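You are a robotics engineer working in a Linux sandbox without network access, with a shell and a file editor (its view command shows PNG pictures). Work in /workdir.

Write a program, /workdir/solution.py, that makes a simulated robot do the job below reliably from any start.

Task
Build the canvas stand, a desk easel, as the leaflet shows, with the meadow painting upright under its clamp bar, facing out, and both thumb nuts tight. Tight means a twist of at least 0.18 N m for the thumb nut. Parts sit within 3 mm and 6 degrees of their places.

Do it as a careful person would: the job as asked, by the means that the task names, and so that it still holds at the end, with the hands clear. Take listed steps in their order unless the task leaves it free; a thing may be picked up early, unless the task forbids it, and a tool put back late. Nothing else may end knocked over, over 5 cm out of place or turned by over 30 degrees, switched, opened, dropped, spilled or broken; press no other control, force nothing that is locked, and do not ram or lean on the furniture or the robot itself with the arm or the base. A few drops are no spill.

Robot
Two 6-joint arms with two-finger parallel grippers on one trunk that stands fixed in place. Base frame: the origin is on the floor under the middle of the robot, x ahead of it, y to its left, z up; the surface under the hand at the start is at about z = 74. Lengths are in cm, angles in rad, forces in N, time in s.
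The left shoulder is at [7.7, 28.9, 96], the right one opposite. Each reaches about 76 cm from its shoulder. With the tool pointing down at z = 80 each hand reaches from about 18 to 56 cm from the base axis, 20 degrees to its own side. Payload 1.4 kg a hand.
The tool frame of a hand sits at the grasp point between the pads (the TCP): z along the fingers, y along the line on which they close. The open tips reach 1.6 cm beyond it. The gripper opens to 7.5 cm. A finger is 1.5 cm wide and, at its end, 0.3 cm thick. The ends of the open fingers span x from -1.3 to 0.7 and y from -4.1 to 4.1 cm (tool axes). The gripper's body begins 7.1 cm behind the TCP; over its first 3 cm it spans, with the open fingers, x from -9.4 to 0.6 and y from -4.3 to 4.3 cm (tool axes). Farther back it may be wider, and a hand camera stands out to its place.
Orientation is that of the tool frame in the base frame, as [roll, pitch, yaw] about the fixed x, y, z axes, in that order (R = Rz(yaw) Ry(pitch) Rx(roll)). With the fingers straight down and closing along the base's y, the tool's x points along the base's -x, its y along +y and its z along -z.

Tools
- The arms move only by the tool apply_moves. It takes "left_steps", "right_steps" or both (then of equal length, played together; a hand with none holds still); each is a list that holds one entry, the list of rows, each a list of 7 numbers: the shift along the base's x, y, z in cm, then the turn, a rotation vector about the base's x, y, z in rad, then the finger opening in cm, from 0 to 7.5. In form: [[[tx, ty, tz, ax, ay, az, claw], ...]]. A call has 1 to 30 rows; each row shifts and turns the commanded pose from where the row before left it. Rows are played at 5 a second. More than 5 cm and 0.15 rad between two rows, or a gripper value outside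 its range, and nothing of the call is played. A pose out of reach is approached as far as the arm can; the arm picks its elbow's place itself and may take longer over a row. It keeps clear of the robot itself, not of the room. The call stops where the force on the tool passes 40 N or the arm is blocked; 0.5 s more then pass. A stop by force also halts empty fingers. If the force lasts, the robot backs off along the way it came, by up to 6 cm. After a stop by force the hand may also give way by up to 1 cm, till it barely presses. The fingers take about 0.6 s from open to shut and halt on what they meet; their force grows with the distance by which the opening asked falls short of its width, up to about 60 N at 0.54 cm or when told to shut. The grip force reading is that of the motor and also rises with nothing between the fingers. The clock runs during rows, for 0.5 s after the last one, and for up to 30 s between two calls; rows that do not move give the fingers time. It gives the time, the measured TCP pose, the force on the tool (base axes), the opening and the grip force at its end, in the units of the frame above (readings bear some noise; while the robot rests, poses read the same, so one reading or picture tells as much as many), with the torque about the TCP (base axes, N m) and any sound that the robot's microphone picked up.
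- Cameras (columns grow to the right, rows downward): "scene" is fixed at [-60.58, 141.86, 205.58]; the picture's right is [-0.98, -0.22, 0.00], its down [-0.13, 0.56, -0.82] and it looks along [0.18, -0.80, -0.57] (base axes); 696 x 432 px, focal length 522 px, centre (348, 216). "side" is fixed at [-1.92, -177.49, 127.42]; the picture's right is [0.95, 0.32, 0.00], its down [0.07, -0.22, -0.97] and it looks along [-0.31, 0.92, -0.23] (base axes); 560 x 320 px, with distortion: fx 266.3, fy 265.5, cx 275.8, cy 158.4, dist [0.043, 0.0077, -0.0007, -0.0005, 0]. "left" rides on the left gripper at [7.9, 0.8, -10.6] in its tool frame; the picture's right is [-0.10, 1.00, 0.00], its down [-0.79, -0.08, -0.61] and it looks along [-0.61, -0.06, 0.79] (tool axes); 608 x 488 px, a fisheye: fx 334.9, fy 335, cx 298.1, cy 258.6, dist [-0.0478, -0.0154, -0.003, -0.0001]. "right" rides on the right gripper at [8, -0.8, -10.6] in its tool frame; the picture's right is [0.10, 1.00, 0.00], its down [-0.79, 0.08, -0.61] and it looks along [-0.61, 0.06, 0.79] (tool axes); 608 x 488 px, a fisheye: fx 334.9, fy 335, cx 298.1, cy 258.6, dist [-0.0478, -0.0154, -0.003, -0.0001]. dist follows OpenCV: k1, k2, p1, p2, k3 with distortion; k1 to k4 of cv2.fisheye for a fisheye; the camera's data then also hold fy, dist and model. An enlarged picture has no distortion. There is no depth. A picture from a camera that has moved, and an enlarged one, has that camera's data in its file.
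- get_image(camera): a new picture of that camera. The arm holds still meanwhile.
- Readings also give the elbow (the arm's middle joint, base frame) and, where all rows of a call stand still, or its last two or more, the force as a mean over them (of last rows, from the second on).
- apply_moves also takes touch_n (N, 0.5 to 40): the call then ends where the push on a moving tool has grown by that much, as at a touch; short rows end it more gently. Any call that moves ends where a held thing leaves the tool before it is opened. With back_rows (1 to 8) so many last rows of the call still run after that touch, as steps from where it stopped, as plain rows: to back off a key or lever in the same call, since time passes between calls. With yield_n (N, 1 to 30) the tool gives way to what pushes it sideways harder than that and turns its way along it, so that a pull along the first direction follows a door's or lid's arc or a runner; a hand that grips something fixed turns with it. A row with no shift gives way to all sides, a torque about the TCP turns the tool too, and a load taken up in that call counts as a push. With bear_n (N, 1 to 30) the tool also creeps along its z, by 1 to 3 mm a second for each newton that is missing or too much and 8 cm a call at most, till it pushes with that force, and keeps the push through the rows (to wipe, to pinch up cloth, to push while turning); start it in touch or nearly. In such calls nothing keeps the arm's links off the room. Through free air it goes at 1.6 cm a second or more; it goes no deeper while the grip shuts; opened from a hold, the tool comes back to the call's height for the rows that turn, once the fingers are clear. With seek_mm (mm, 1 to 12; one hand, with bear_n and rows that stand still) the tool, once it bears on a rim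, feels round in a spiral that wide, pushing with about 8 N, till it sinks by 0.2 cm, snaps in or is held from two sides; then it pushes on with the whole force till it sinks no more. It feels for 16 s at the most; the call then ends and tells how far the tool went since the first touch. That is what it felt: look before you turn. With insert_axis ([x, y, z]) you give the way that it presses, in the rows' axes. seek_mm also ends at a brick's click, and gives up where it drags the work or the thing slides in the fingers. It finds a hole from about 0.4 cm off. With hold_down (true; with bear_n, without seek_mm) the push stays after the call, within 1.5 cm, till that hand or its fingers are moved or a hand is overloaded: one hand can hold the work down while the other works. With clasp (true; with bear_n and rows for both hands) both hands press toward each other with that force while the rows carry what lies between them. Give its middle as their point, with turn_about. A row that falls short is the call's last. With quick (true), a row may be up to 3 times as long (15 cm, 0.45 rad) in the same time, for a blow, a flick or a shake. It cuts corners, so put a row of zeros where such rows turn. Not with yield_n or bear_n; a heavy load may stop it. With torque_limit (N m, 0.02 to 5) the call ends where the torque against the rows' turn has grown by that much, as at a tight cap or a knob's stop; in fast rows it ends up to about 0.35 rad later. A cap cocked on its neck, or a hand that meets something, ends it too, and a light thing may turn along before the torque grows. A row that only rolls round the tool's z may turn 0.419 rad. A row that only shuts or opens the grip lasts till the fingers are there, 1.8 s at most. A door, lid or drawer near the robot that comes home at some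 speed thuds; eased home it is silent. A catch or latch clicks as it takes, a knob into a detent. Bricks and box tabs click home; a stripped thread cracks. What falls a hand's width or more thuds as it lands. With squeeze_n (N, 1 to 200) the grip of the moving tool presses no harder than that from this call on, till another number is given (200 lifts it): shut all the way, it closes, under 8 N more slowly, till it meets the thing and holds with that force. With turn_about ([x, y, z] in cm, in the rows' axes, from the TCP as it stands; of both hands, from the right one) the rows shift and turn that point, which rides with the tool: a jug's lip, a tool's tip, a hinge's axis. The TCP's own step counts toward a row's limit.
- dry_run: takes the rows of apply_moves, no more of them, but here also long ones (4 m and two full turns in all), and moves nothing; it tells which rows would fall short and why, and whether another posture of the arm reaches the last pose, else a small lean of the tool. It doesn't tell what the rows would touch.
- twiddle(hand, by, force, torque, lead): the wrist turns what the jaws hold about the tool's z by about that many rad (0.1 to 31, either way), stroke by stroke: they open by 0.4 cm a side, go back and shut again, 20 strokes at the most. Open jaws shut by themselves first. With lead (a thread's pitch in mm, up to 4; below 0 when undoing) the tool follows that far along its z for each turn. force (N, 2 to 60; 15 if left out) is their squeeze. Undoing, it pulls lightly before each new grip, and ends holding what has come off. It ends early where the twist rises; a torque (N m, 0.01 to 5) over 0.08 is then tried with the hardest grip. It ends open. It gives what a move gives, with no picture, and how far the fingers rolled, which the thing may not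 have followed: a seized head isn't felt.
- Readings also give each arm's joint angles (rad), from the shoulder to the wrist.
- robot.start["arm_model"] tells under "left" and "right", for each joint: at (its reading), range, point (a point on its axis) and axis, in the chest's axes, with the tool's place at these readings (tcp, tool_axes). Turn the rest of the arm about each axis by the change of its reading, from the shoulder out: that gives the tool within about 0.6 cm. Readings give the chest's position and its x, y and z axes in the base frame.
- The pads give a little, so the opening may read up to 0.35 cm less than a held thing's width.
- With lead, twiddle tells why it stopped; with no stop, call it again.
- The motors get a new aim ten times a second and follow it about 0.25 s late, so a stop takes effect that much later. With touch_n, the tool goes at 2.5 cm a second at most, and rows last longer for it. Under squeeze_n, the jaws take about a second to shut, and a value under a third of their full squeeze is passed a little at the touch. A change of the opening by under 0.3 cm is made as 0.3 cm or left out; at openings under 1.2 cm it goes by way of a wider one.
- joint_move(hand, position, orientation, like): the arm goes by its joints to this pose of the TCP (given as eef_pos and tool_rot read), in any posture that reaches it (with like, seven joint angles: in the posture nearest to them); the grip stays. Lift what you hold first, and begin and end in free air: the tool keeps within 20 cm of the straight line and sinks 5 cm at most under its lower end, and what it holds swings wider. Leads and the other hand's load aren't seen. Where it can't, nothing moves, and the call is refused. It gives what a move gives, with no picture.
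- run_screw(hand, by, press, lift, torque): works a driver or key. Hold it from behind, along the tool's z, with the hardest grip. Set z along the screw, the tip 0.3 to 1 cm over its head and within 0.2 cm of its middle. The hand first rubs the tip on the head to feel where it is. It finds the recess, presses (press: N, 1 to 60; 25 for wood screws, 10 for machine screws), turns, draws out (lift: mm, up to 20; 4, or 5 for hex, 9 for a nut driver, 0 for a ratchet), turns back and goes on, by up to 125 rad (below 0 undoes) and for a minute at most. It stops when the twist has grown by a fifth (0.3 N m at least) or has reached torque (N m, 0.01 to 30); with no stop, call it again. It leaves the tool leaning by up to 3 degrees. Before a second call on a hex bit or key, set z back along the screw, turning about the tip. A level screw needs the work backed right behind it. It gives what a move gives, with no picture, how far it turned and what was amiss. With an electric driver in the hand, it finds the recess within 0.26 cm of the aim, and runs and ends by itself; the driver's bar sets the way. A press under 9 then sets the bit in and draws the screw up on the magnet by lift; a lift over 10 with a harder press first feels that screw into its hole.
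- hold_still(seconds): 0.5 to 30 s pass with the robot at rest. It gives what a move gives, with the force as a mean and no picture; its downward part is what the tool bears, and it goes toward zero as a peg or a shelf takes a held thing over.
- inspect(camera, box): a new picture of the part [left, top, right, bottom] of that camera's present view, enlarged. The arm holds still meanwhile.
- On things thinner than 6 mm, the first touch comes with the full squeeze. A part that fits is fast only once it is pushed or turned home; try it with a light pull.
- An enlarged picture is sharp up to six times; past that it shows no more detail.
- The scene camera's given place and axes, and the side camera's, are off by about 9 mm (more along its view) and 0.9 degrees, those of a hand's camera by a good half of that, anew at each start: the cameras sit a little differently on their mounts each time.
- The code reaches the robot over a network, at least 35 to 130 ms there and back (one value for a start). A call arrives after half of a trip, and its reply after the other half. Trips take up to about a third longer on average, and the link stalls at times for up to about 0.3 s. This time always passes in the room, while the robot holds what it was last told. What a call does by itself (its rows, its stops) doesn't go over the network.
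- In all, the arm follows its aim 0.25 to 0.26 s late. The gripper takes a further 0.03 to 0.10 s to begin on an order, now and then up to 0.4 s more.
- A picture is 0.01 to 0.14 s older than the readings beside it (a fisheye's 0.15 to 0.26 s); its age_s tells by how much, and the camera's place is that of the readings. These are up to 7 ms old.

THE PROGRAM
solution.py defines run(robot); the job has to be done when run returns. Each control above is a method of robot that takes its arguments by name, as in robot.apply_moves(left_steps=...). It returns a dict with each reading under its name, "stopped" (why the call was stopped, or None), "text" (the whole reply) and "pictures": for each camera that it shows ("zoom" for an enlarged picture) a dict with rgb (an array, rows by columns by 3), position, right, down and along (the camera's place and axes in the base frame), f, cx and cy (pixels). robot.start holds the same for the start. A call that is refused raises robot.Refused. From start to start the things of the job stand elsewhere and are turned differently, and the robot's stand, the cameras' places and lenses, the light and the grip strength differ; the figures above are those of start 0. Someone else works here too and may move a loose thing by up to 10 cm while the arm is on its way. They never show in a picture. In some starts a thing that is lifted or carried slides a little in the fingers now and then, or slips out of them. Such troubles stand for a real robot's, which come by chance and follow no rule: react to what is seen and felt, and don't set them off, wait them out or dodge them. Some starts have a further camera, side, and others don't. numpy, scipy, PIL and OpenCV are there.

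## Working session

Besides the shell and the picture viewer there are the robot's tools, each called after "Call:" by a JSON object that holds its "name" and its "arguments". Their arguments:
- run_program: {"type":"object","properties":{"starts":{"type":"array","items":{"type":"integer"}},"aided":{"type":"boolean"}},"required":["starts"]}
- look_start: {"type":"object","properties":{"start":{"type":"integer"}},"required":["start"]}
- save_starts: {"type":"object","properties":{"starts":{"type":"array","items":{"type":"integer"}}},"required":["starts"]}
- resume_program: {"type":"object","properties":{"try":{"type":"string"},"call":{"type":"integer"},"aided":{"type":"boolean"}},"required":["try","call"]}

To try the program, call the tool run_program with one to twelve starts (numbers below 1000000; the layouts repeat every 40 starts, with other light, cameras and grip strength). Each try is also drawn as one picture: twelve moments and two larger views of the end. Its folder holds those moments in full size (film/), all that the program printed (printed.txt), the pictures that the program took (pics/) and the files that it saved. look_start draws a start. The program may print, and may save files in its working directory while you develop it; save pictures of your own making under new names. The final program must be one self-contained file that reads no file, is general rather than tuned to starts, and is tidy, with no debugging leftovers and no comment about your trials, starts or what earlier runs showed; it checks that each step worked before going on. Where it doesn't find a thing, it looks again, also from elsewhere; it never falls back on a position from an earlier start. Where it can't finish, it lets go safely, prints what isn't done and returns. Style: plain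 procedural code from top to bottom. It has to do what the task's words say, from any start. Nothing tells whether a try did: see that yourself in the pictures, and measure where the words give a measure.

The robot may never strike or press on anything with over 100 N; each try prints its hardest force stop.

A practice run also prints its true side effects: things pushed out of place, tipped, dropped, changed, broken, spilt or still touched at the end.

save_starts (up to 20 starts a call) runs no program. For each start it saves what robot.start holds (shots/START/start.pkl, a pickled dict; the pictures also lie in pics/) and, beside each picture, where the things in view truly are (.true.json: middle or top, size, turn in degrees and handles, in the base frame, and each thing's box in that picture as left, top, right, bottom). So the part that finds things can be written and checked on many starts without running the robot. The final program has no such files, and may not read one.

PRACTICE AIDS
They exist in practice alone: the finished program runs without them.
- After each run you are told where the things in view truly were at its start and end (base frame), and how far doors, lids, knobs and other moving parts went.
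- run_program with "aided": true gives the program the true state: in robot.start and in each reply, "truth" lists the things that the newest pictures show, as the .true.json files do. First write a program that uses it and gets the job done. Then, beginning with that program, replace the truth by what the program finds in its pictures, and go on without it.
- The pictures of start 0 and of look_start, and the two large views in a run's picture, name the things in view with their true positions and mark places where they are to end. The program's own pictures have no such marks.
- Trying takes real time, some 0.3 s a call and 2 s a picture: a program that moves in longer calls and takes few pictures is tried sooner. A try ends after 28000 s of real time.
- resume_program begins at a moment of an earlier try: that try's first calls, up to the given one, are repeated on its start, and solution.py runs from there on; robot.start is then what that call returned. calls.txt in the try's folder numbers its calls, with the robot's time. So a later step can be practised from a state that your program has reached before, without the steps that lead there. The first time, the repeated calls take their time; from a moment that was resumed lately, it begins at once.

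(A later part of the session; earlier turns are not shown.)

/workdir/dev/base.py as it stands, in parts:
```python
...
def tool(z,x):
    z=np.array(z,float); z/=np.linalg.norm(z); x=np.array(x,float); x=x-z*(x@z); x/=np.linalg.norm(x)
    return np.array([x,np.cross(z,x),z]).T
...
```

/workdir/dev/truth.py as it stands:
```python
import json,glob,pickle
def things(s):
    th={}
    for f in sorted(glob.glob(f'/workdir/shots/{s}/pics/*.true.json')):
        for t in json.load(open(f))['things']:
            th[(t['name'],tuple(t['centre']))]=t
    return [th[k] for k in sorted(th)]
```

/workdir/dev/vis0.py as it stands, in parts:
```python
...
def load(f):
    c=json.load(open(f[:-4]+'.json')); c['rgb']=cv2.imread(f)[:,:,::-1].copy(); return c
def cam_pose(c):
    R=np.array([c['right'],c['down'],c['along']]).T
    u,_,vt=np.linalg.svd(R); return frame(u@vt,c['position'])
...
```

View /workdir/tmp/a.png

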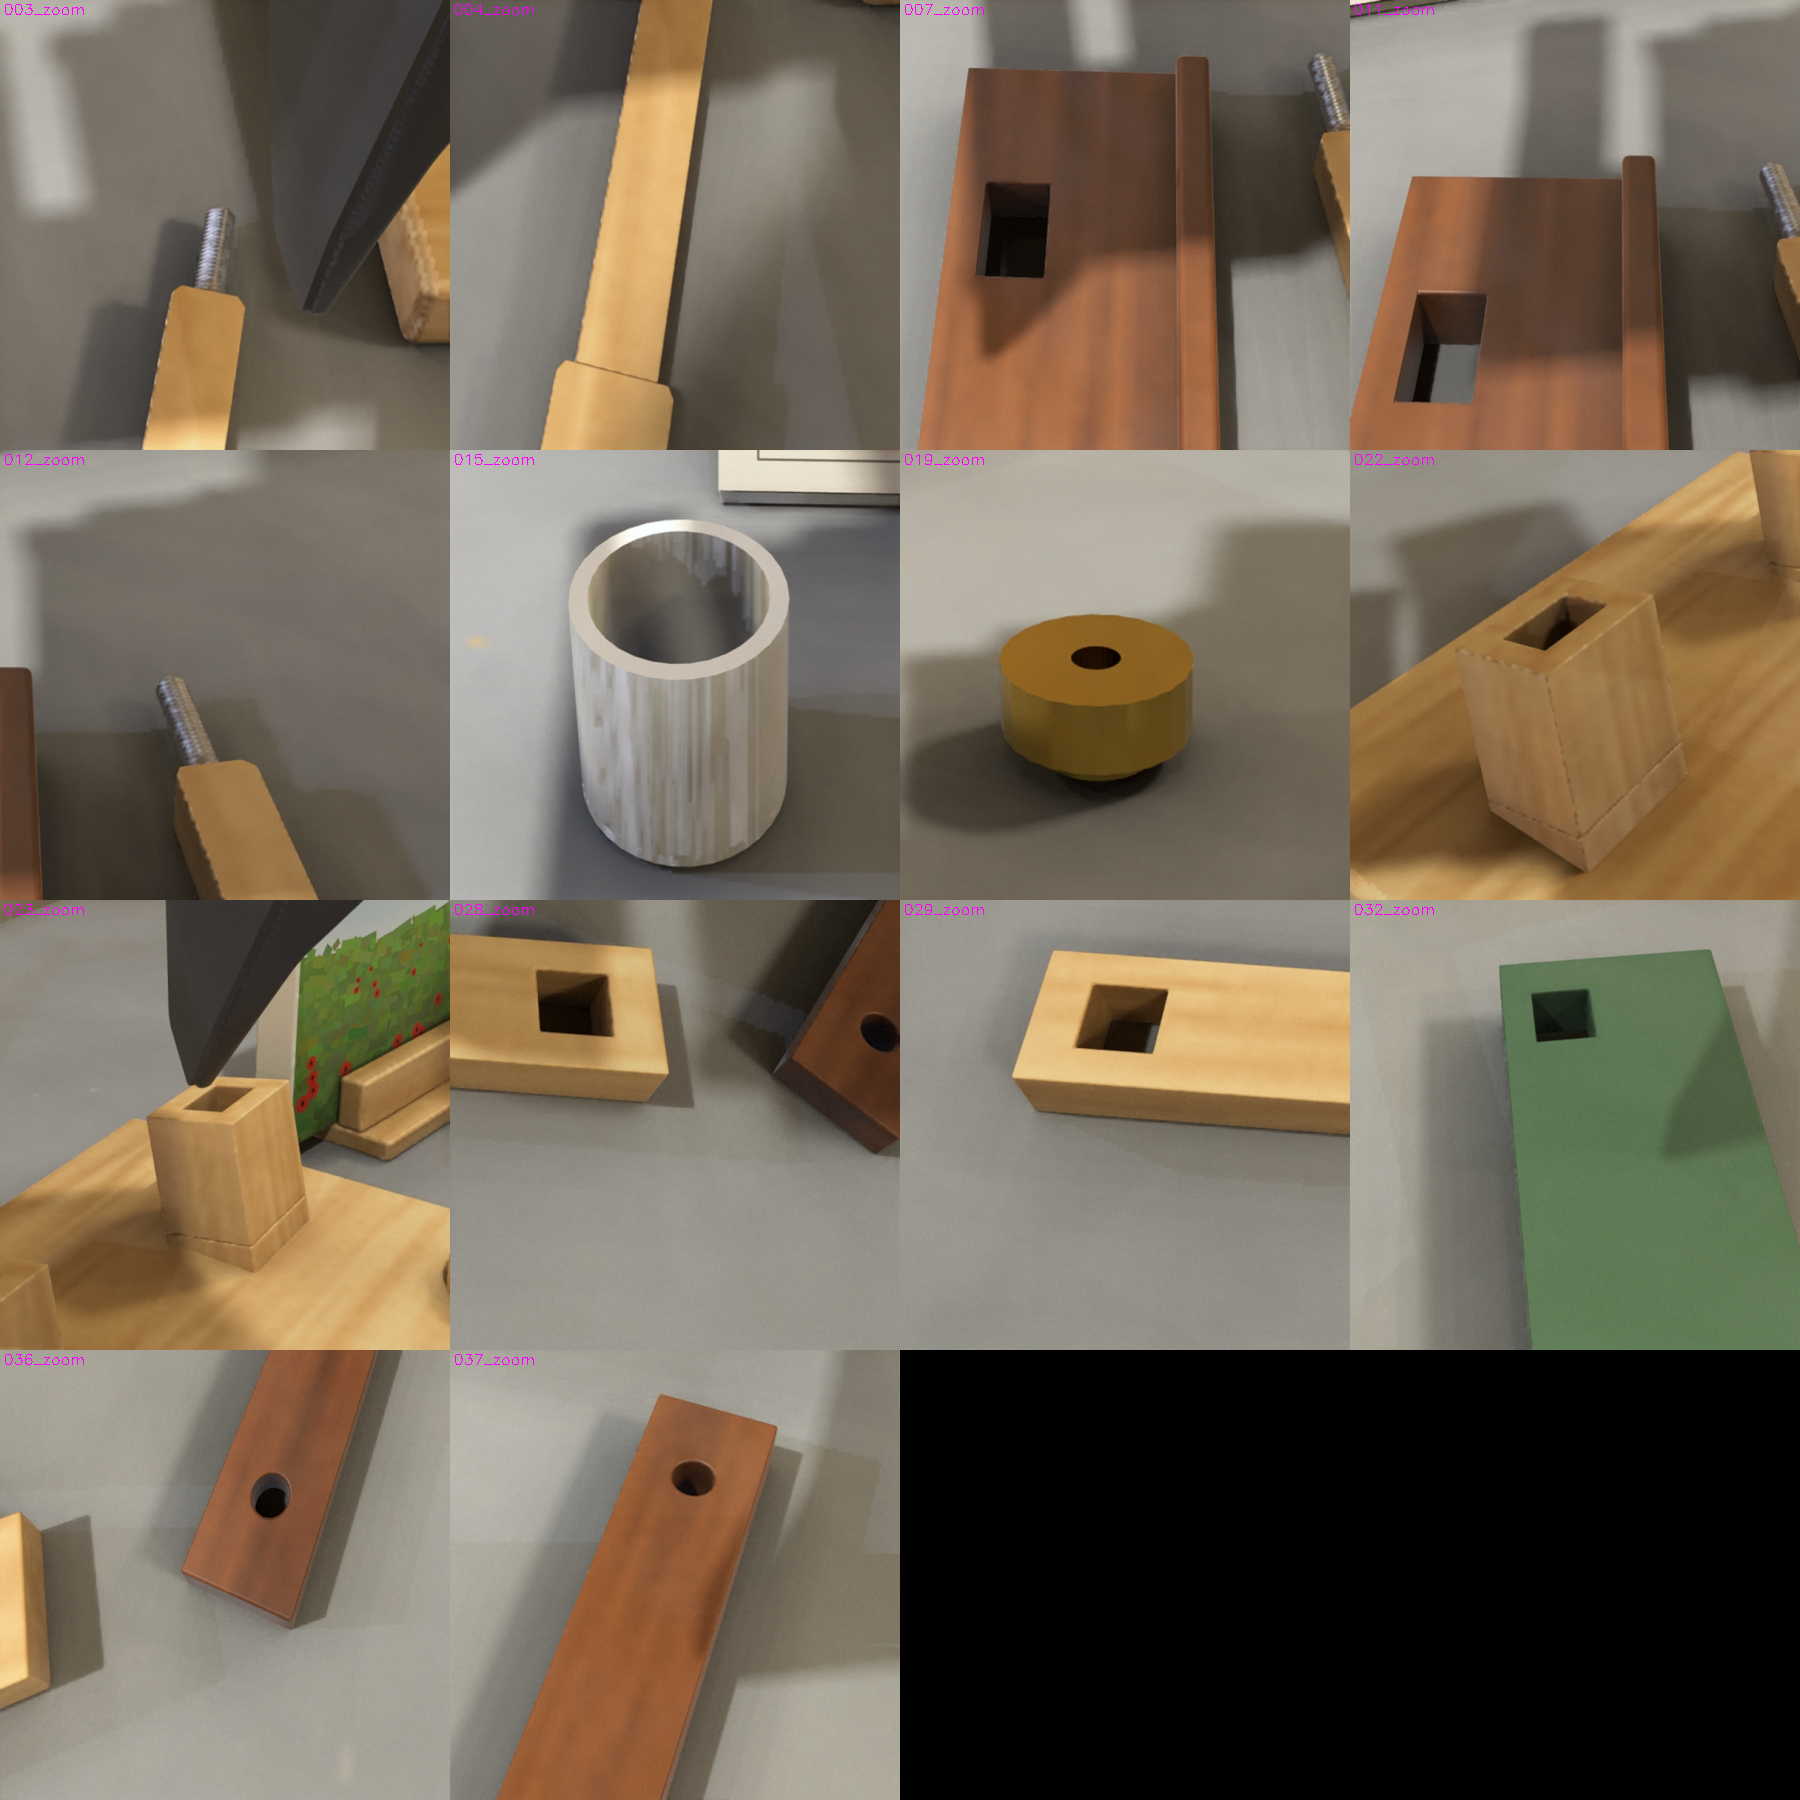

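```bash
mkdir -p /workdir/src && cd /workdir && cat > src/1_geometry.py <<'E'
"""Build the canvas stand with the meadow painting in it.

The hand cameras find the parts by fitting their shapes to the pictures; the same fits calibrate
both arms.  A small planner picks arms, grasps and paths.  Every step is checked by sight or feel.
Lengths are in cm, angles in rad, forces in N; poses are 4 x 4 matrices and may come in stacks.
"""
from types import SimpleNamespace

import cv2
import numpy as np
from scipy.spatial.transform import Rotation

PI = np.pi
EYE = np.eye(4)
HANDS = ("left", "right")
OTHER = {"left": "right", "right": "left"}
SIDE = {"left": 1, "right": -1}
TABLE_Z = 74.0

S = SimpleNamespace()  # everything the program knows; filled by begin()


class Trouble(Exception):
    """A step did not work out; the text says what went wrong."""


# ------------------------------------------------------------------------------------ geometry

def length(v):
    return np.sqrt((np.asarray(v) ** 2).sum(-1))


def unit(v):
    return np.asarray(v) / (length(v)[..., None] + 1e-12)


def dot(a, b):
    return (a * b).sum(-1)


def skew(v):
    return np.cross(np.eye(3), np.asarray(v)[..., None, :])


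def nudge(step):
    """Pose from six numbers: a rotation vector and a shift."""
    step = np.asarray(step, float)
    angle = length(step[..., :3])[..., None, None]
    K = skew(unit(step[..., :3]))
    T = np.zeros(step.shape[:-1] + (4, 4))
    T[..., :3, :3] = np.eye(3) + np.sin(angle) * K + (1 - np.cos(angle)) * (K @ K)
    T[..., :3, 3] = step[..., 3:]
    T[..., 3, 3] = 1
    return T


def step_of(T):
    """The six numbers that nudge() turns into this pose."""
    turn = Rotation.from_matrix(T[..., :3, :3].reshape(-1, 3, 3)).as_rotvec()
    return np.concatenate([turn.reshape(T.shape[:-2] + (3,)), T[..., :3, 3]], -1)


def at(x=0.0, y=0.0, z=0.0):
    place = np.stack(np.broadcast_arrays(x, y, z), -1)
    T = np.tile(EYE, place.shape[:-1] + (1, 1))
    T[..., :3, 3] = place
    return T


def turn(axis, angle):
    """Rotation about the x, y or z axis (0, 1 or 2)."""
    i, j = (axis + 1) % 3, (axis + 2) % 3
    T = np.tile(EYE, np.shape(angle) + (1, 1))
    T[..., i, i] = T[..., j, j] = np.cos(angle)
    T[..., j, i] = np.sin(angle)
    T[..., i, j] = -T[..., j, i]
    return T


def inv(T):
    out = np.array(T)
    out[..., :3, :3] = np.swapaxes(T[..., :3, :3], -1, -2)
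    out[..., :3, 3] = -(out[..., :3, :3] @ T[..., :3, 3:])[..., 0]
    return out


def rotated(T, vectors):
    return vectors @ np.swapaxes(T[..., :3, :3], -1, -2)


def placed(T, points):
    return rotated(T, points) + T[..., None, :3, 3]


def adjoint(T):
    """Carries a small step from the axes of T to the axes that T is given in."""
    R = T[:3, :3]
    return np.block([[R, np.zeros((3, 3))], [skew(T[:3, 3]) @ R, R]])


def aimed(place, z, x):
    """Pose whose z points along z, with its x as near to x as can be."""
    place, z, x = np.broadcast_arrays(place, unit(z), x)
    x = unit(x - z * dot(x, z)[..., None])
    T = np.tile(EYE, z.shape[:-1] + (1, 1))
    T[..., :3, :] = np.stack([x, np.cross(z, x), z, place], -1)
    return T


def between(A, B, share):
    """Poses on the straight way from A to B."""
    return A @ nudge(np.multiply.outer(share, step_of(inv(A) @ B)))


def apart(A, B):
    """Distance and angle between poses."""
    step = step_of(inv(A) @ B)
    return length(step[..., 3:]), length(step[..., :3])


def grid(*ranges):
    """Every combination of the values, as one flat array for each range."""
    return [a.ravel() for a in np.meshgrid(*ranges, indexing="ij")]


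E
cat > src/3_arms.py <<'E'
# ------------------------------------------------------------------------------------ the arms

JOINT_AXES = (2, 1, 1, 1, 2, 0)
LINKS = (EYE, at(2, 0, 0), at(0, 0, 26.4) @ turn(1, -PI / 2), at(24.5, 0, 6), at(7.4, 0, 0), EYE)
FLANGE = at(16.63, 0, -4.4) @ turn(1, PI / 2)
UPPER_ARM, FOREARM, ELBOW_BEND = 26.4, np.hypot(24.5, 6), np.arctan2(6, 24.5)
JOINT_LOW = np.array([-2.0, -1.536, 0.035, -1.536, -1.536, -2.059])
JOINT_HIGH = np.array([2.0, 2.059, 3.054, 1.536, 1.536, 2.059])


def arm_frames(root, joints):
    """The frames of the six joints and of the tool."""
    frames, T = [], root
    for k, axis in enumerate(JOINT_AXES):
        T = T @ LINKS[k] @ turn(axis, joints[..., k])
        frames.append(T)
    return frames + [T @ FLANGE]


def arm_joints(root, T):
    """Joint angles for tool poses, and how far the wrist stays short of a stretched arm."""
    T = inv(root) @ T @ inv(FLANGE)
    wrist = T[..., :3, 3]
    yaw = np.arctan2(wrist[..., 1], wrist[..., 0])
    A = turn(2, -yaw) @ T
    pitch = np.arctan2(-A[..., 2, 0], A[..., 0, 0])
    out = A[..., 0, 3] - 2 - 7.4 * np.cos(pitch)
    up = wrist[..., 2] + 7.4 * np.sin(pitch)
    span = np.hypot(out, up)
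    bend = np.arccos(np.clip((span ** 2 - UPPER_ARM ** 2 - FOREARM ** 2) / (2 * UPPER_ARM * FOREARM), -1, 1))
    shoulder = np.arctan2(out, up) - np.arctan2(FOREARM * np.sin(bend), UPPER_ARM + FOREARM * np.cos(bend))
    elbow = bend + ELBOW_BEND
    joints = [yaw, shoulder, elbow, pitch - shoulder - elbow + PI / 2,
              np.arcsin(np.clip(A[..., 1, 0], -1, 1)), np.arctan2(-A[..., 1, 2], A[..., 1, 1])]
    return np.stack(joints, -1), UPPER_ARM + FOREARM - span


def read_joints(reply, hand):
    q, s = reply[hand + "_joint angles"], -SIDE[hand]
    return np.array([s * q[0], q[1], q[3], q[4], s * (PI / 2 - q[5]), s * q[6]])


def read_pose(reply, hand):
    T = at(*reply[hand + "_eef_pos"])
    T[:3, :3] = Rotation.from_euler("xyz", reply[hand + "_tool_rot"]).as_matrix()
    return T


E
cat src/1_geometry.py src/3_arms.py > tmp/k.py; python3 - <<'E'
import sys,pickle; sys.path.insert(0,'tmp'); sys.path.insert(0,'dev')
from k import *
from vis0 import cam_pose
np.set_printoptions(precision=3,suppress=True,linewidth=200)
L=pickle.load(open('runs/006_start11/log.pkl','rb'))
for e in L[::3]:
    h=e['h']; q=read_joints(e['read'],h); T=read_pose(e['read'],h); root=at(6,30*SIDE[h],96)
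    F=arm_frames(root,q)[-1]; C=cam_pose(e['cam'])
    print(h[0],e['tag'],'read-fk',(T-F)[:3,3],step_of(inv(F)@T)[:3],'mount(fk)',(inv(F)@C)[:3,3],'mount(read)',(inv(T)@C)[:3,3],'ik',np.abs(arm_joints(root,F)[0]-q).max().round(4))
for s in range(0,40,6):
    st=pickle.load(open(f'shots/{s}/start.pkl','rb'))
    for h in HANDS:
        q=read_joints(st,h); T=read_pose(st,h); root=at(6,30*SIDE[h],96); F=arm_frames(root,q)[-1]; C=cam_pose(st['pictures'][h])
        print(s,h[0],'read-fk',(T-F)[:3,3],step_of(inv(F)@T)[:3],'mount(fk)',(inv(F)@C)[:3,3],step_of(inv(F)@C)[:3])
E
```

```text
r view read-fk [0.005 0.011 0.057] [-0.     0.001  0.   ] mount(fk) [  7.906  -0.815 -10.642] mount(read) [  7.927  -0.828 -10.582] ik 0.0
r view read-fk [ 0.008 -0.006  0.027] [0.001 0.    0.   ] mount(fk) [  7.935  -0.871 -10.629] mount(read) [  7.957  -0.881 -10.605] ik 0.0
r view read-fk [-0.019  0.018  0.008] [-0.001  0.001  0.   ] mount(fk) [  8.042  -0.774 -10.611] mount(read) [  8.051  -0.791 -10.598] ik 0.0
r view read-fk [0.031 0.008 0.04 ] [-0.001 -0.002 -0.001] mount(fk) [  8.003  -0.843 -10.665] mount(read) [  8.029  -0.835 -10.648] ik 0.0
r view read-fk [-0.013  0.024  0.029] [-0.001 -0.002  0.   ] mount(fk) [  8.013  -0.731 -10.666] mount(read) [  8.004  -0.723 -10.647] ik 0.0
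r view read-fk [-0.024  0.025 -0.012] [ 0. -0. -0.] mount(fk) [  7.938  -0.676 -10.638] mount(read) [  7.972  -0.689 -10.639] ik 0.0
r view read-fk [0.018 0.032 0.025] [-0.001 -0.001 -0.001] mount(fk) [  7.988  -0.815 -10.664] mount(read) [  7.991  -0.838 -10.666] ik 0.0
r view read-fk [-0.018 -0.008 -0.013] [ 0.     0.001 -0.   ] mount(fk) [  7.99   -0.873 -10.664] mount(read) [  7.985  -0.853 -10.663] ik 0.0
r fine read-fk [0.033 0.023 0.045] [-0.001 -0.001  0.   ] mount(fk) [  8.024  -0.805 -10.624] mount(read) [  8.055  -0.811 -10.585] ik 0.0
r fine read-fk [-0.038  0.029  0.008] [-0.002 -0.001 -0.001] mount(fk) [  8.048  -0.797 -10.632] mount(read) [  8.012  -0.809 -10.633] ik 0.0
r fine read-fk [ 0.004 -0.004 -0.003] [-0.001  0.002  0.   ] mount(fk) [  8.031  -0.842 -10.598] mount(read) [  8.052  -0.832 -10.588] ik 0.0
r fine read-fk [-0.006  0.029 -0.003] [-0.001 -0.002 -0.001] mount(fk) [  8.006  -0.811 -10.619] mount(read) [  7.993  -0.822 -10.636] ik 0.0
r fine read-fk [-0.022  0.034 -0.006] [-0.002  0.    -0.001] mount(fk) [  8.041  -0.806 -10.646] mount(read) [  8.032  -0.823 -10.653] ik 0.0
r fine read-fk [-0.034  0.037 -0.019] [-0.     0.001  0.   ] mount(fk) [  8.016  -0.795 -10.627] mount(read) [  8.     -0.843 -10.642] ik 0.0
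r fine read-fk [-0.055  0.035 -0.005] [-0.001  0.001  0.   ] mount(fk) [  8.052  -0.779 -10.613] mount(read) [  8.024  -0.823 -10.609] ik 0.0
r fine read-fk [-0.055  0.028  0.015] [-0.001  0.     0.   ] mount(fk) [  8.045  -0.814 -10.626] mount(read) [  8.002  -0.853 -10.613] ik 0.0
r fine read-fk [-0.05   0.041  0.035] [-0.001 -0.    -0.002] mount(fk) [  8.072  -0.777 -10.65 ] mount(read) [  8.034  -0.808 -10.62 ] ik 0.0
l view read-fk [ 0.027 -0.006  0.015] [-0.001 -0.001 -0.001] mount(fk) [  7.909   0.666 -10.664] mount(read) [  7.922   0.662 -10.672] ik 0.0
l view read-fk [-0.04   0.039 -0.062] [0.001 0.003 0.001] mount(fk) [  8.004   0.671 -10.632] mount(read) [  7.969   0.645 -10.651] ik 0.0
l view read-fk [ 0.005  0.017 -0.   ] [ 0.    -0.     0.001] mount(fk) [  8.064   0.804 -10.597] mount(read) [  8.078   0.786 -10.589] ik 0.0
l view read-fk [-0.018  0.01  -0.052] [-0.002 -0.001 -0.003] mount(fk) [  7.952   0.864 -10.563] mount(read) [  7.993   0.902 -10.593] ik 0.0
l view read-fk [ 0.01 -0.05  0.02] [ 0.002 -0.001  0.   ] mount(fk) [  8.023   0.665 -10.708] mount(read) [  8.023   0.698 -10.701] ik 0.0
l view read-fk [0.035 0.047 0.037] [-0.001 -0.    -0.001] mount(fk) [  7.94    0.67  -10.658] mount(read) [  7.912   0.65  -10.608] ik 0.0
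l view read-fk [-0.018 -0.024  0.003] [ 0.002 -0.001  0.001] mount(fk) [  8.085   0.854 -10.702] mount(read) [  8.047   0.82  -10.705] ik 0.0
l fine read-fk [-0.03  -0.067  0.025] [ 0.002 -0.     0.001] mount(fk) [  8.106   0.756 -10.73 ] mount(read) [  8.041   0.754 -10.695] ik 0.0
0 l read-fk [ 0.01   0.05  -0.013] [-0.001  0.    -0.002] mount(fk) [  7.871   0.655 -10.645] [-0.496 -0.548  1.6  ]
0 r read-fk [-0.038  0.003 -0.011] [ 0.     0.002 -0.003] mount(fk) [  7.932  -0.872 -10.621] [-0.532 -0.484  1.414]
6 l read-fk [-0.01  -0.005 -0.01 ] [-0.    -0.001 -0.001] mount(fk) [  7.981   0.655 -10.636] [-0.498 -0.548  1.599]
6 r read-fk [0.011 0.038 0.018] [-0. -0. -0.] mount(fk) [  7.952  -0.846 -10.621] [-0.535 -0.484  1.414]
12 l read-fk [ 0.007 -0.017  0.007] [0.    0.    0.002] mount(fk) [  8.073   0.685 -10.652] [-0.495 -0.548  1.603]
12 r read-fk [-0.019  0.012  0.023] [-0.     0.001 -0.002] mount(fk) [  8.071  -0.843 -10.614] [-0.533 -0.483  1.415]
18 l read-fk [-0.026  0.003 -0.035] [-0.001  0.     0.001] mount(fk) [  8.13    0.761 -10.642] [-0.497 -0.546  1.603]
18 r read-fk [-0.024  0.016 -0.01 ] [ 0.     0.    -0.001] mount(fk) [  8.073  -0.796 -10.598] [-0.533 -0.483  1.415]
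24 l read-fk [-0.002 -0.003 -0.01 ] [ 0.  0. -0.] mount(fk) [  7.825   0.664 -10.657] [-0.495 -0.548  1.6  ]
24 r read-fk [ 0.009 -0.023 -0.002] [0.001 0.001 0.   ] mount(fk) [  7.817  -0.88  -10.607] [-0.531 -0.485  1.415]
30 l read-fk [-0.001  0.015 -0.027] [ 0.     0.002 -0.001] mount(fk) [  8.075   0.785 -10.653] [-0.496 -0.545  1.6  ]
30 r read-fk [-0.011  0.003 -0.002] [ 0.    -0.001  0.   ] mount(fk) [  8.044  -0.792 -10.61 ] [-0.533 -0.483  1.415]
36 l read-fk [ 0.    -0.014  0.012] [ 0.    -0.001 -0.001] mount(fk) [  8.081   0.806 -10.679] [-0.495 -0.547  1.601]
36 r read-fk [-0.021  0.011 -0.013] [-0.001  0.002  0.001] mount(fk) [  8.04   -0.74  -10.608] [-0.532 -0.483  1.414]
```

```bash
cd /workdir && cat > src/2_shapes.py <<'E'
# ------------------------------------------------------------------------------------ the things

# Colours as (brightness, red over green, green over blue) in logarithms, relative to the table.
COLOURS = {
    "table": ((-0.15, 0.02, 0.03), (0.35, 0.06, 0.08)),
    "wood": ((0.10, 0.22, 0.41), (0.42, 0.065, 0.11)),
    "walnut": ((-0.62, 0.42, 0.33), (0.42, 0.10, 0.14)),
    "green": ((-0.35, -0.22, 0.25), (0.45, 0.08, 0.10)),
    "brass": ((-0.20, 0.26, 0.92), (0.55, 0.10, 0.21)),
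    "meadow": ((-0.30, -0.17, 0.76), (0.45, 0.12, 0.23)),
    "sky": ((0.00, -0.20, -0.15), (0.40, 0.09, 0.09)),
    "paper": ((0.60, 0.04, 0.08), (0.25, 0.06, 0.08)),
    "dark": ((-1.30, 0.00, 0.00), (0.35, 0.10, 0.12)),
}
CLASSES = list(COLOURS) + ["pale", None]
ZERO = np.zeros(3)
X, Y, Z = np.eye(3)


def line(a, b, out, face, other=ZERO, radius=0.0, colour=None, gap=0.9):
    """Samples along an edge: centre, tangent, outward, the two face normals, radius, colour."""
    a, b = np.array(a, float), np.array(b, float)
    count = int(np.clip(length(b - a) / gap + 1, 2, 16))
    rim = min(0.25, 0.25 * length(b - a)) * unit(b - a)
    return [np.r_[p, unit(b - a), out, face, other, radius, CLASSES.index(colour)]
            for p in np.linspace(a + rim, b - rim, count)]


def circle(centre, radius, face, outward, colour, round_off=0.0, count=20):
    """Samples round the outer (outward 1) or the inner (outward -1) rim of a flat face."""
    rows = []
    for a in np.arange(count) * 2 * PI / count:
        ray = np.array([np.cos(a), np.sin(a), 0])
        wall = ray if outward > 0 and not round_off else ZERO
        rows.append(np.r_[centre + radius * ray, np.cross(Z, ray), outward * ray, face, wall, round_off,
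                          CLASSES.index(colour)])
    return rows


def moved(rows, T):
    rows = np.array(rows)
    vectors = rotated(T, rows[:, 3:15].reshape(-1, 3)).reshape(-1, 12)
    return list(np.hstack([placed(T, rows[:, :3]), vectors, rows[:, 15:]]))


def box(T, size, colour, bevel=0.03):
    half, rows = np.array(size) / 2, []
    for k, a, b in zip(*grid(range(3), (-1, 1), (-1, 1))):
        along, face, other = np.eye(3)[k], a * np.eye(3)[k - 1], b * np.eye(3)[k - 2]
        mid = (face + other) * (half - bevel)
        rows += line(mid - along * half, mid + along * half, unit(face + other), face, other, bevel, colour)
    return SimpleNamespace(pose=T, half=half, corner=0.0, rows=moved(rows, T))


def drum(low, high, radius, colour):
    rows = circle(high * Z, radius, Z, 1, colour) + circle(low * Z, radius, -Z, 1, colour)
    if radius < 0.5:
        rows = []
    for face, other in ((X, Y), (Y, -X), (-X, -Y), (-Y, X)):
        rows += line(low * Z, high * Z, unit(face + other), face, other, radius, colour, 0.5)
    half = np.array([radius, radius, (high - low) / 2])
    return SimpleNamespace(pose=at(z=(low + high) / 2), half=half, corner=radius, rows=rows)


def square_hole(T, wide, deep, colour, face=Z):
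    rows = []
    for out, along in ((X, Y), (-X, Y), (Y, X), (-Y, X)):
        half = np.array([wide, deep, 0]) / 2
        rows += line((-out - along) * half, (-out + along) * half, out, face, colour=colour, gap=0.5)
    return moved(rows, T)


def depth_to(poses, half, corner, points):
    """Signed distance of points (..., n, 3) from each of k solids, as (..., k, n)."""
    local = np.abs(placed(inv(poses), points[..., None, :, :])) - half[:, None]
    a, b = local[..., 0] + corner[:, None], local[..., 1] + corner[:, None]
    flat = np.hypot(np.maximum(a, 0), np.maximum(b, 0)) + np.minimum(np.maximum(a, b), 0) - corner[:, None]
    tall = local[..., 2]
    return np.hypot(np.maximum(flat, 0), np.maximum(tall, 0)) + np.minimum(np.maximum(flat, tall), 0)


def shape(solids, marks=(), lies=(EYE,), twins=(EYE,), flip=None):
    """A rigid thing.  lies: the ways it can rest on the table, the usual one first;
    twins: the turns that leave it unchanged; flip: a turn that leaves it looking much the same."""
    form = SimpleNamespace(poses=np.array([s.pose for s in solids]), half=np.array([s.half for s in solids]),
                           corner=np.array([s.corner for s in solids]), twins=np.array(twins), flip=flip)
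    rows = np.array([row for s in solids for row in s.rows])
    tips = rows[:, :3] + rows[:, 15:16] * unit(rows[:, 9:12] + rows[:, 12:15])
    form.skin = tips
    for k in (9, 12):
        beyond = tips + 0.2 * rows[:, k:k + 3] - 0.1 * rows[:, 21 - k:24 - k]
        keep = depth_to(form.poses, form.half, form.corner, beyond).min(0) > 0
        rows, tips = rows[keep], tips[keep]
    rows = np.vstack([rows, *marks])
    form.centre, form.tangent, form.out, form.face, form.other = rows[:, :15].reshape(-1, 5, 3).swapaxes(0, 1)
    form.radius, form.colour = rows[:, 15], rows[:, 16].astype(int)
    form.middle = (form.skin.min(0) + form.skin.max(0)) / 2
    form.reach = length(form.skin - form.middle).max()
    form.lies = []
    for way in lies:
        middle = rotated(way, form.middle)
        form.lies.append(at(-middle[0], -middle[1], TABLE_Z - rotated(way, form.skin)[:, 2].min()) @ way)
    return form


def bar(size, offset, hole, colour, extra=(), **traits):
    """A cross bar; its origin is on the underside, midway between the two holes."""
    marks = []
    for x, (z, face) in ((x, top) for x in (-6, 6) for top in ((size[2], Z), (0, -Z))):
        if len(hole) == 2:
            marks += square_hole(at(x, 0, z), *hole, colour, face)
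        else:
            marks += circle(np.array([x, 0, z]), hole[0] / 2, face, -1, colour, count=10)
    return shape([box(at(0, offset, size[2] / 2), size, colour), *extra], marks, **traits)


LEAN = np.radians(10)
RISE = at(0, 2.7, 6.2) @ turn(0, -LEAN)  # midway between the socket mouths, z along the uprights
RING = at(7.5, -5.68, 2.0)
HALF_TURN = turn(2, PI)
ROLLS = turn(0, np.array([0, PI, PI / 2, -PI / 2]))
ANY_WAY_UP = (EYE, HALF_TURN)
SPINS = turn(2, np.arange(24) * PI / 12)
LEAFLET_SHEET = at(0, -9.5, 0.2) @ turn(0, -0.46)


def all_shapes():
    sockets = [box(RISE @ at(x, 0, -2.3), (3.6, 2.7, 4.6), "wood", 0.08) for x in (-6, 6)]
    mouths = square_hole(RISE @ at(-6), 2.08, 1.28, "wood") + square_hole(RISE @ at(6), 2.08, 1.28, "wood")
    ring = [row for way in (1, -1) for row in circle(RING[:3, 3] + 0.3 * Z, 2.25, Z, way, "brass", 0.25)]
    horizon = moved(line((-8, -0.8, 7.3), (8, -0.8, 7.3), 4 * Z, -Y, colour="meadow", gap=1.5)
                    + line((-8, -0.8, 13), (3, -0.8, 13), 4 * Z, -Y, colour="sky", gap=1.5)
                    + line((-9, -0.8, 1), (-9, -0.8, 6), -1.5 * X, -Y, colour="meadow", gap=0.6)
                    + line((9, -0.8, 1), (9, -0.8, 6), 1.5 * X, -Y, colour="meadow", gap=0.6), EYE)
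    for row in horizon:
        row[3:6] = 0  # without a tangent a sample only tells by its colour
    return {
        "base": shape([box(at(z=1), (22, 17, 2), "wood", 0.15), *sockets], mouths + ring, flip=HALF_TURN),
        "upright": shape([box(at(z=6), (2, 1.2, 12), "wood", 0.08), box(at(z=16.35), (1.4, 1.2, 8.7), "wood", 0.08),
                          drum(20.7, 23.1, 0.3, None)], lies=[turn(0, -PI / 2), turn(1, PI / 2)],
                         twins=(EYE, HALF_TURN), flip=at(z=20.7) @ turn(0, PI)),
        "ledge": bar((20, 5.2, 1.4), -1.3, (2.08, 1.28), "walnut", lies=ROLLS, flip=at(y=-2.6) @ HALF_TURN,
                     extra=[box(at(0, -3.58, 1.75), (20, 0.64, 0.7), "walnut", 0.1)]),
        "back rail": bar((15.6, 2.7, 1.8), 0, (1.48, 1.28), "wood", lies=ROLLS[[0, 2]],
                         twins=(EYE, HALF_TURN)),
        "clamp bar": bar((15.6, 5.1, 2.0), -1.2, (1.48, 1.28), "green", lies=ROLLS, flip=at(y=-2.4) @ HALF_TURN),
        "head rail": bar((15.6, 2.4, 1.2), 0, (0.8,), "walnut", lies=ROLLS[[0, 2]], twins=(EYE, HALF_TURN)),
        "nut": shape([drum(0.4, 1.4, 1.3, "brass"), drum(0, 0.4, 0.8, "brass")],
                     circle(1.4 * Z, 0.33, Z, -1, None, count=8) + circle(ZERO, 0.33, -Z, -1, None, count=8),
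                     lies=ROLLS[:3], twins=SPINS),
        "cup": shape([drum(0, 4.2, 1.85, "pale")], circle(4.2 * Z, 1.52, Z, -1, "pale"), lies=ROLLS[:3], twins=SPINS),
        "painting": shape([box(at(z=6.5), (18, 1.6, 13), None, 0.05)], horizon, lies=[ROLLS[0], ROLLS[3], ROLLS[2]]),
        "rest": shape([box(at(z=0.4), (12, 6, 0.8), "wood", 0.12)]
                      + [box(at(0, y, 1.8), (11, 1.0, 2), "wood", 0.12) for y in (-1.4, 1.4)]),
        "leaflet": shape([box(LEAFLET_SHEET @ at(0, 0.2, 14.7), (42, 0.4, 29.4), "paper")]),
    }


SHAPES = all_shapes()
KINDS = {"leaflet": "leaflet", "base": "base", "painting": "painting", "rest": "rest", "ledge": "ledge",
         "clamp bar": "clamp bar", "upright 1": "upright", "upright 2": "upright", "back rail": "back rail",
         "head rail": "head rail", "cup": "cup", "nut 1": "nut", "nut 2": "nut"}


E
cat > dev/build.sh <<'E'
#!/bin/bash
cd /workdir && cat src/[0-9]*.py > tmp/prog.py
E
chmod +x dev/build.sh; dev/build.sh; cd tmp; python3 -c "
from prog import *
for k,f in SHAPES.items(): print(k,len(f.centre),len(f.skin),f.middle.round(2),f.reach.round(1))"; python3 - <<'E'
import sys; sys.path.insert(0,'/workdir/dev')
from truth import things
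for s in (0,11,24,35,38):
    for t in things(s):
        if t['name'] in('leaflet','canvas rest','poppy meadow painting'): print(s,t)
E
```

```text
base 292 260 [0.   0.   3.23] 14.2
upright 142 152 [ 0.    0.   11.44] 11.5
ledge 186 176 [ 0.   -1.3   1.04] 10.4
back rail 140 92 [0.  0.  0.9] 7.9
clamp bar 148 100 [ 0.  -1.2  1. ] 8.2
head rail 124 84 [0.  0.  0.6] 7.9
nut 96 100 [0.  0.  0.7] 1.5
cup 96 76 [0.  0.  2.1] 2.8
painting 169 132 [0.  0.  6.5] 11.1
rest 176 236 [0.  0.  1.4] 6.8
leaflet 136 136 [ 0.   -2.79 13.28] 25.6
0 {'name': 'canvas rest', 'centre': [56.7, -31.8, 75.4], 'size': [12.0, 6.0, 2.8], 'yaw': -100.0, 'tilt': 0, 'foot_top_z': [74.0, 76.8], 'box': [480, 204, 502, 221]}
0 {'name': 'leaflet', 'centre': [65.3, 27.4, 87.3], 'size': [42.0, 19.3, 26.5], 'yaw': -79.0, 'tilt': 0, 'foot_top_z': [74.0, 100.5], 'box': [438, 138, 509, 193]}
0 {'name': 'poppy meadow painting', 'centre': [56.7, -31.8, 81.3], 'size': [18.0, 1.6, 13.0], 'yaw': -100.0, 'tilt': 0, 'foot_top_z': [74.8, 87.8], 'box': [485, 181, 503, 221]}
11 {'name': 'canvas rest', 'centre': [52.5, -26.5, 75.4], 'size': [12.0, 6.0, 2.8], 'yaw': -82.0, 'tilt': 0, 'foot_top_z': [74.0, 76.8], 'box': [167, 156, 184, 168]}
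11 {'name': 'leaflet', 'centre': [71.7, 22.8, 87.3], 'size': [42.0, 19.3, 26.5], 'yaw': -89.0, 'tilt': 0, 'foot_top_z': [74.0, 100.5], 'box': [6, 133, 129, 232]}
11 {'name': 'poppy meadow painting', 'centre': [52.5, -26.5, 81.3], 'size': [18.0, 1.6, 13.0], 'yaw': -82.0, 'tilt': 0, 'foot_top_z': [74.8, 87.8], 'box': [165, 137, 182, 169]}
24 {'name': 'canvas rest', 'centre': [54.0, -34.7, 75.4], 'size': [12.0, 6.0, 2.8], 'yaw': -88.0, 'tilt': 0, 'foot_top_z': [74.0, 76.8], 'box': [154, 167, 174, 179]}
24 {'name': 'leaflet', 'centre': [72.0, 18.3, 87.3], 'size': [42.0, 19.3, 26.5], 'yaw': -81.0, 'tilt': 0, 'foot_top_z': [74.0, 100.5], 'box': [-15, 135, 109, 244]}
24 {'name': 'poppy meadow painting', 'centre': [54.0, -34.7, 81.3], 'size': [18.0, 1.6, 13.0], 'yaw': -88.0, 'tilt': 0, 'foot_top_z': [74.8, 87.8], 'box': [154, 147, 172, 179]}
35 {'name': 'canvas rest', 'centre': [54.8, -21.0, 75.4], 'size': [12.0, 6.0, 2.8], 'yaw': -106.0, 'tilt': 0, 'foot_top_z': [74.0, 76.8], 'box': [171, 165, 187, 176]}
35 {'name': 'leaflet', 'centre': [74.8, 25.6, 87.3], 'size': [42.0, 19.3, 26.5], 'yaw': -98.0, 'tilt': 0, 'foot_top_z': [74.0, 100.5], 'box': [3, 127, 137, 233]}
35 {'name': 'poppy meadow painting', 'centre': [54.8, -21.0, 81.3], 'size': [18.0, 1.6, 13.0], 'yaw': -106.0, 'tilt': 0, 'foot_top_z': [74.8, 87.8], 'box': [161, 144, 187, 172]}
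38 {'name': 'canvas rest', 'centre': [57.5, -37.5, 75.4], 'size': [12.0, 6.0, 2.8], 'yaw': -54.0, 'tilt': 0, 'foot_top_z': [74.0, 76.8], 'box': [141, 175, 157, 184]}
38 {'name': 'leaflet', 'centre': [67.2, 11.5, 87.3], 'size': [42.0, 19.3, 26.5], 'yaw': -91.0, 'tilt': 0, 'foot_top_z': [74.0, 100.5], 'box': [46, 148, 130, 231]}
38 {'name': 'poppy meadow painting', 'centre': [57.5, -37.5, 81.3], 'size': [18.0, 1.6, 13.0], 'yaw': -54.0, 'tilt': 0, 'foot_top_z': [74.8, 87.8], 'box': [141, 158, 155, 182]}
```

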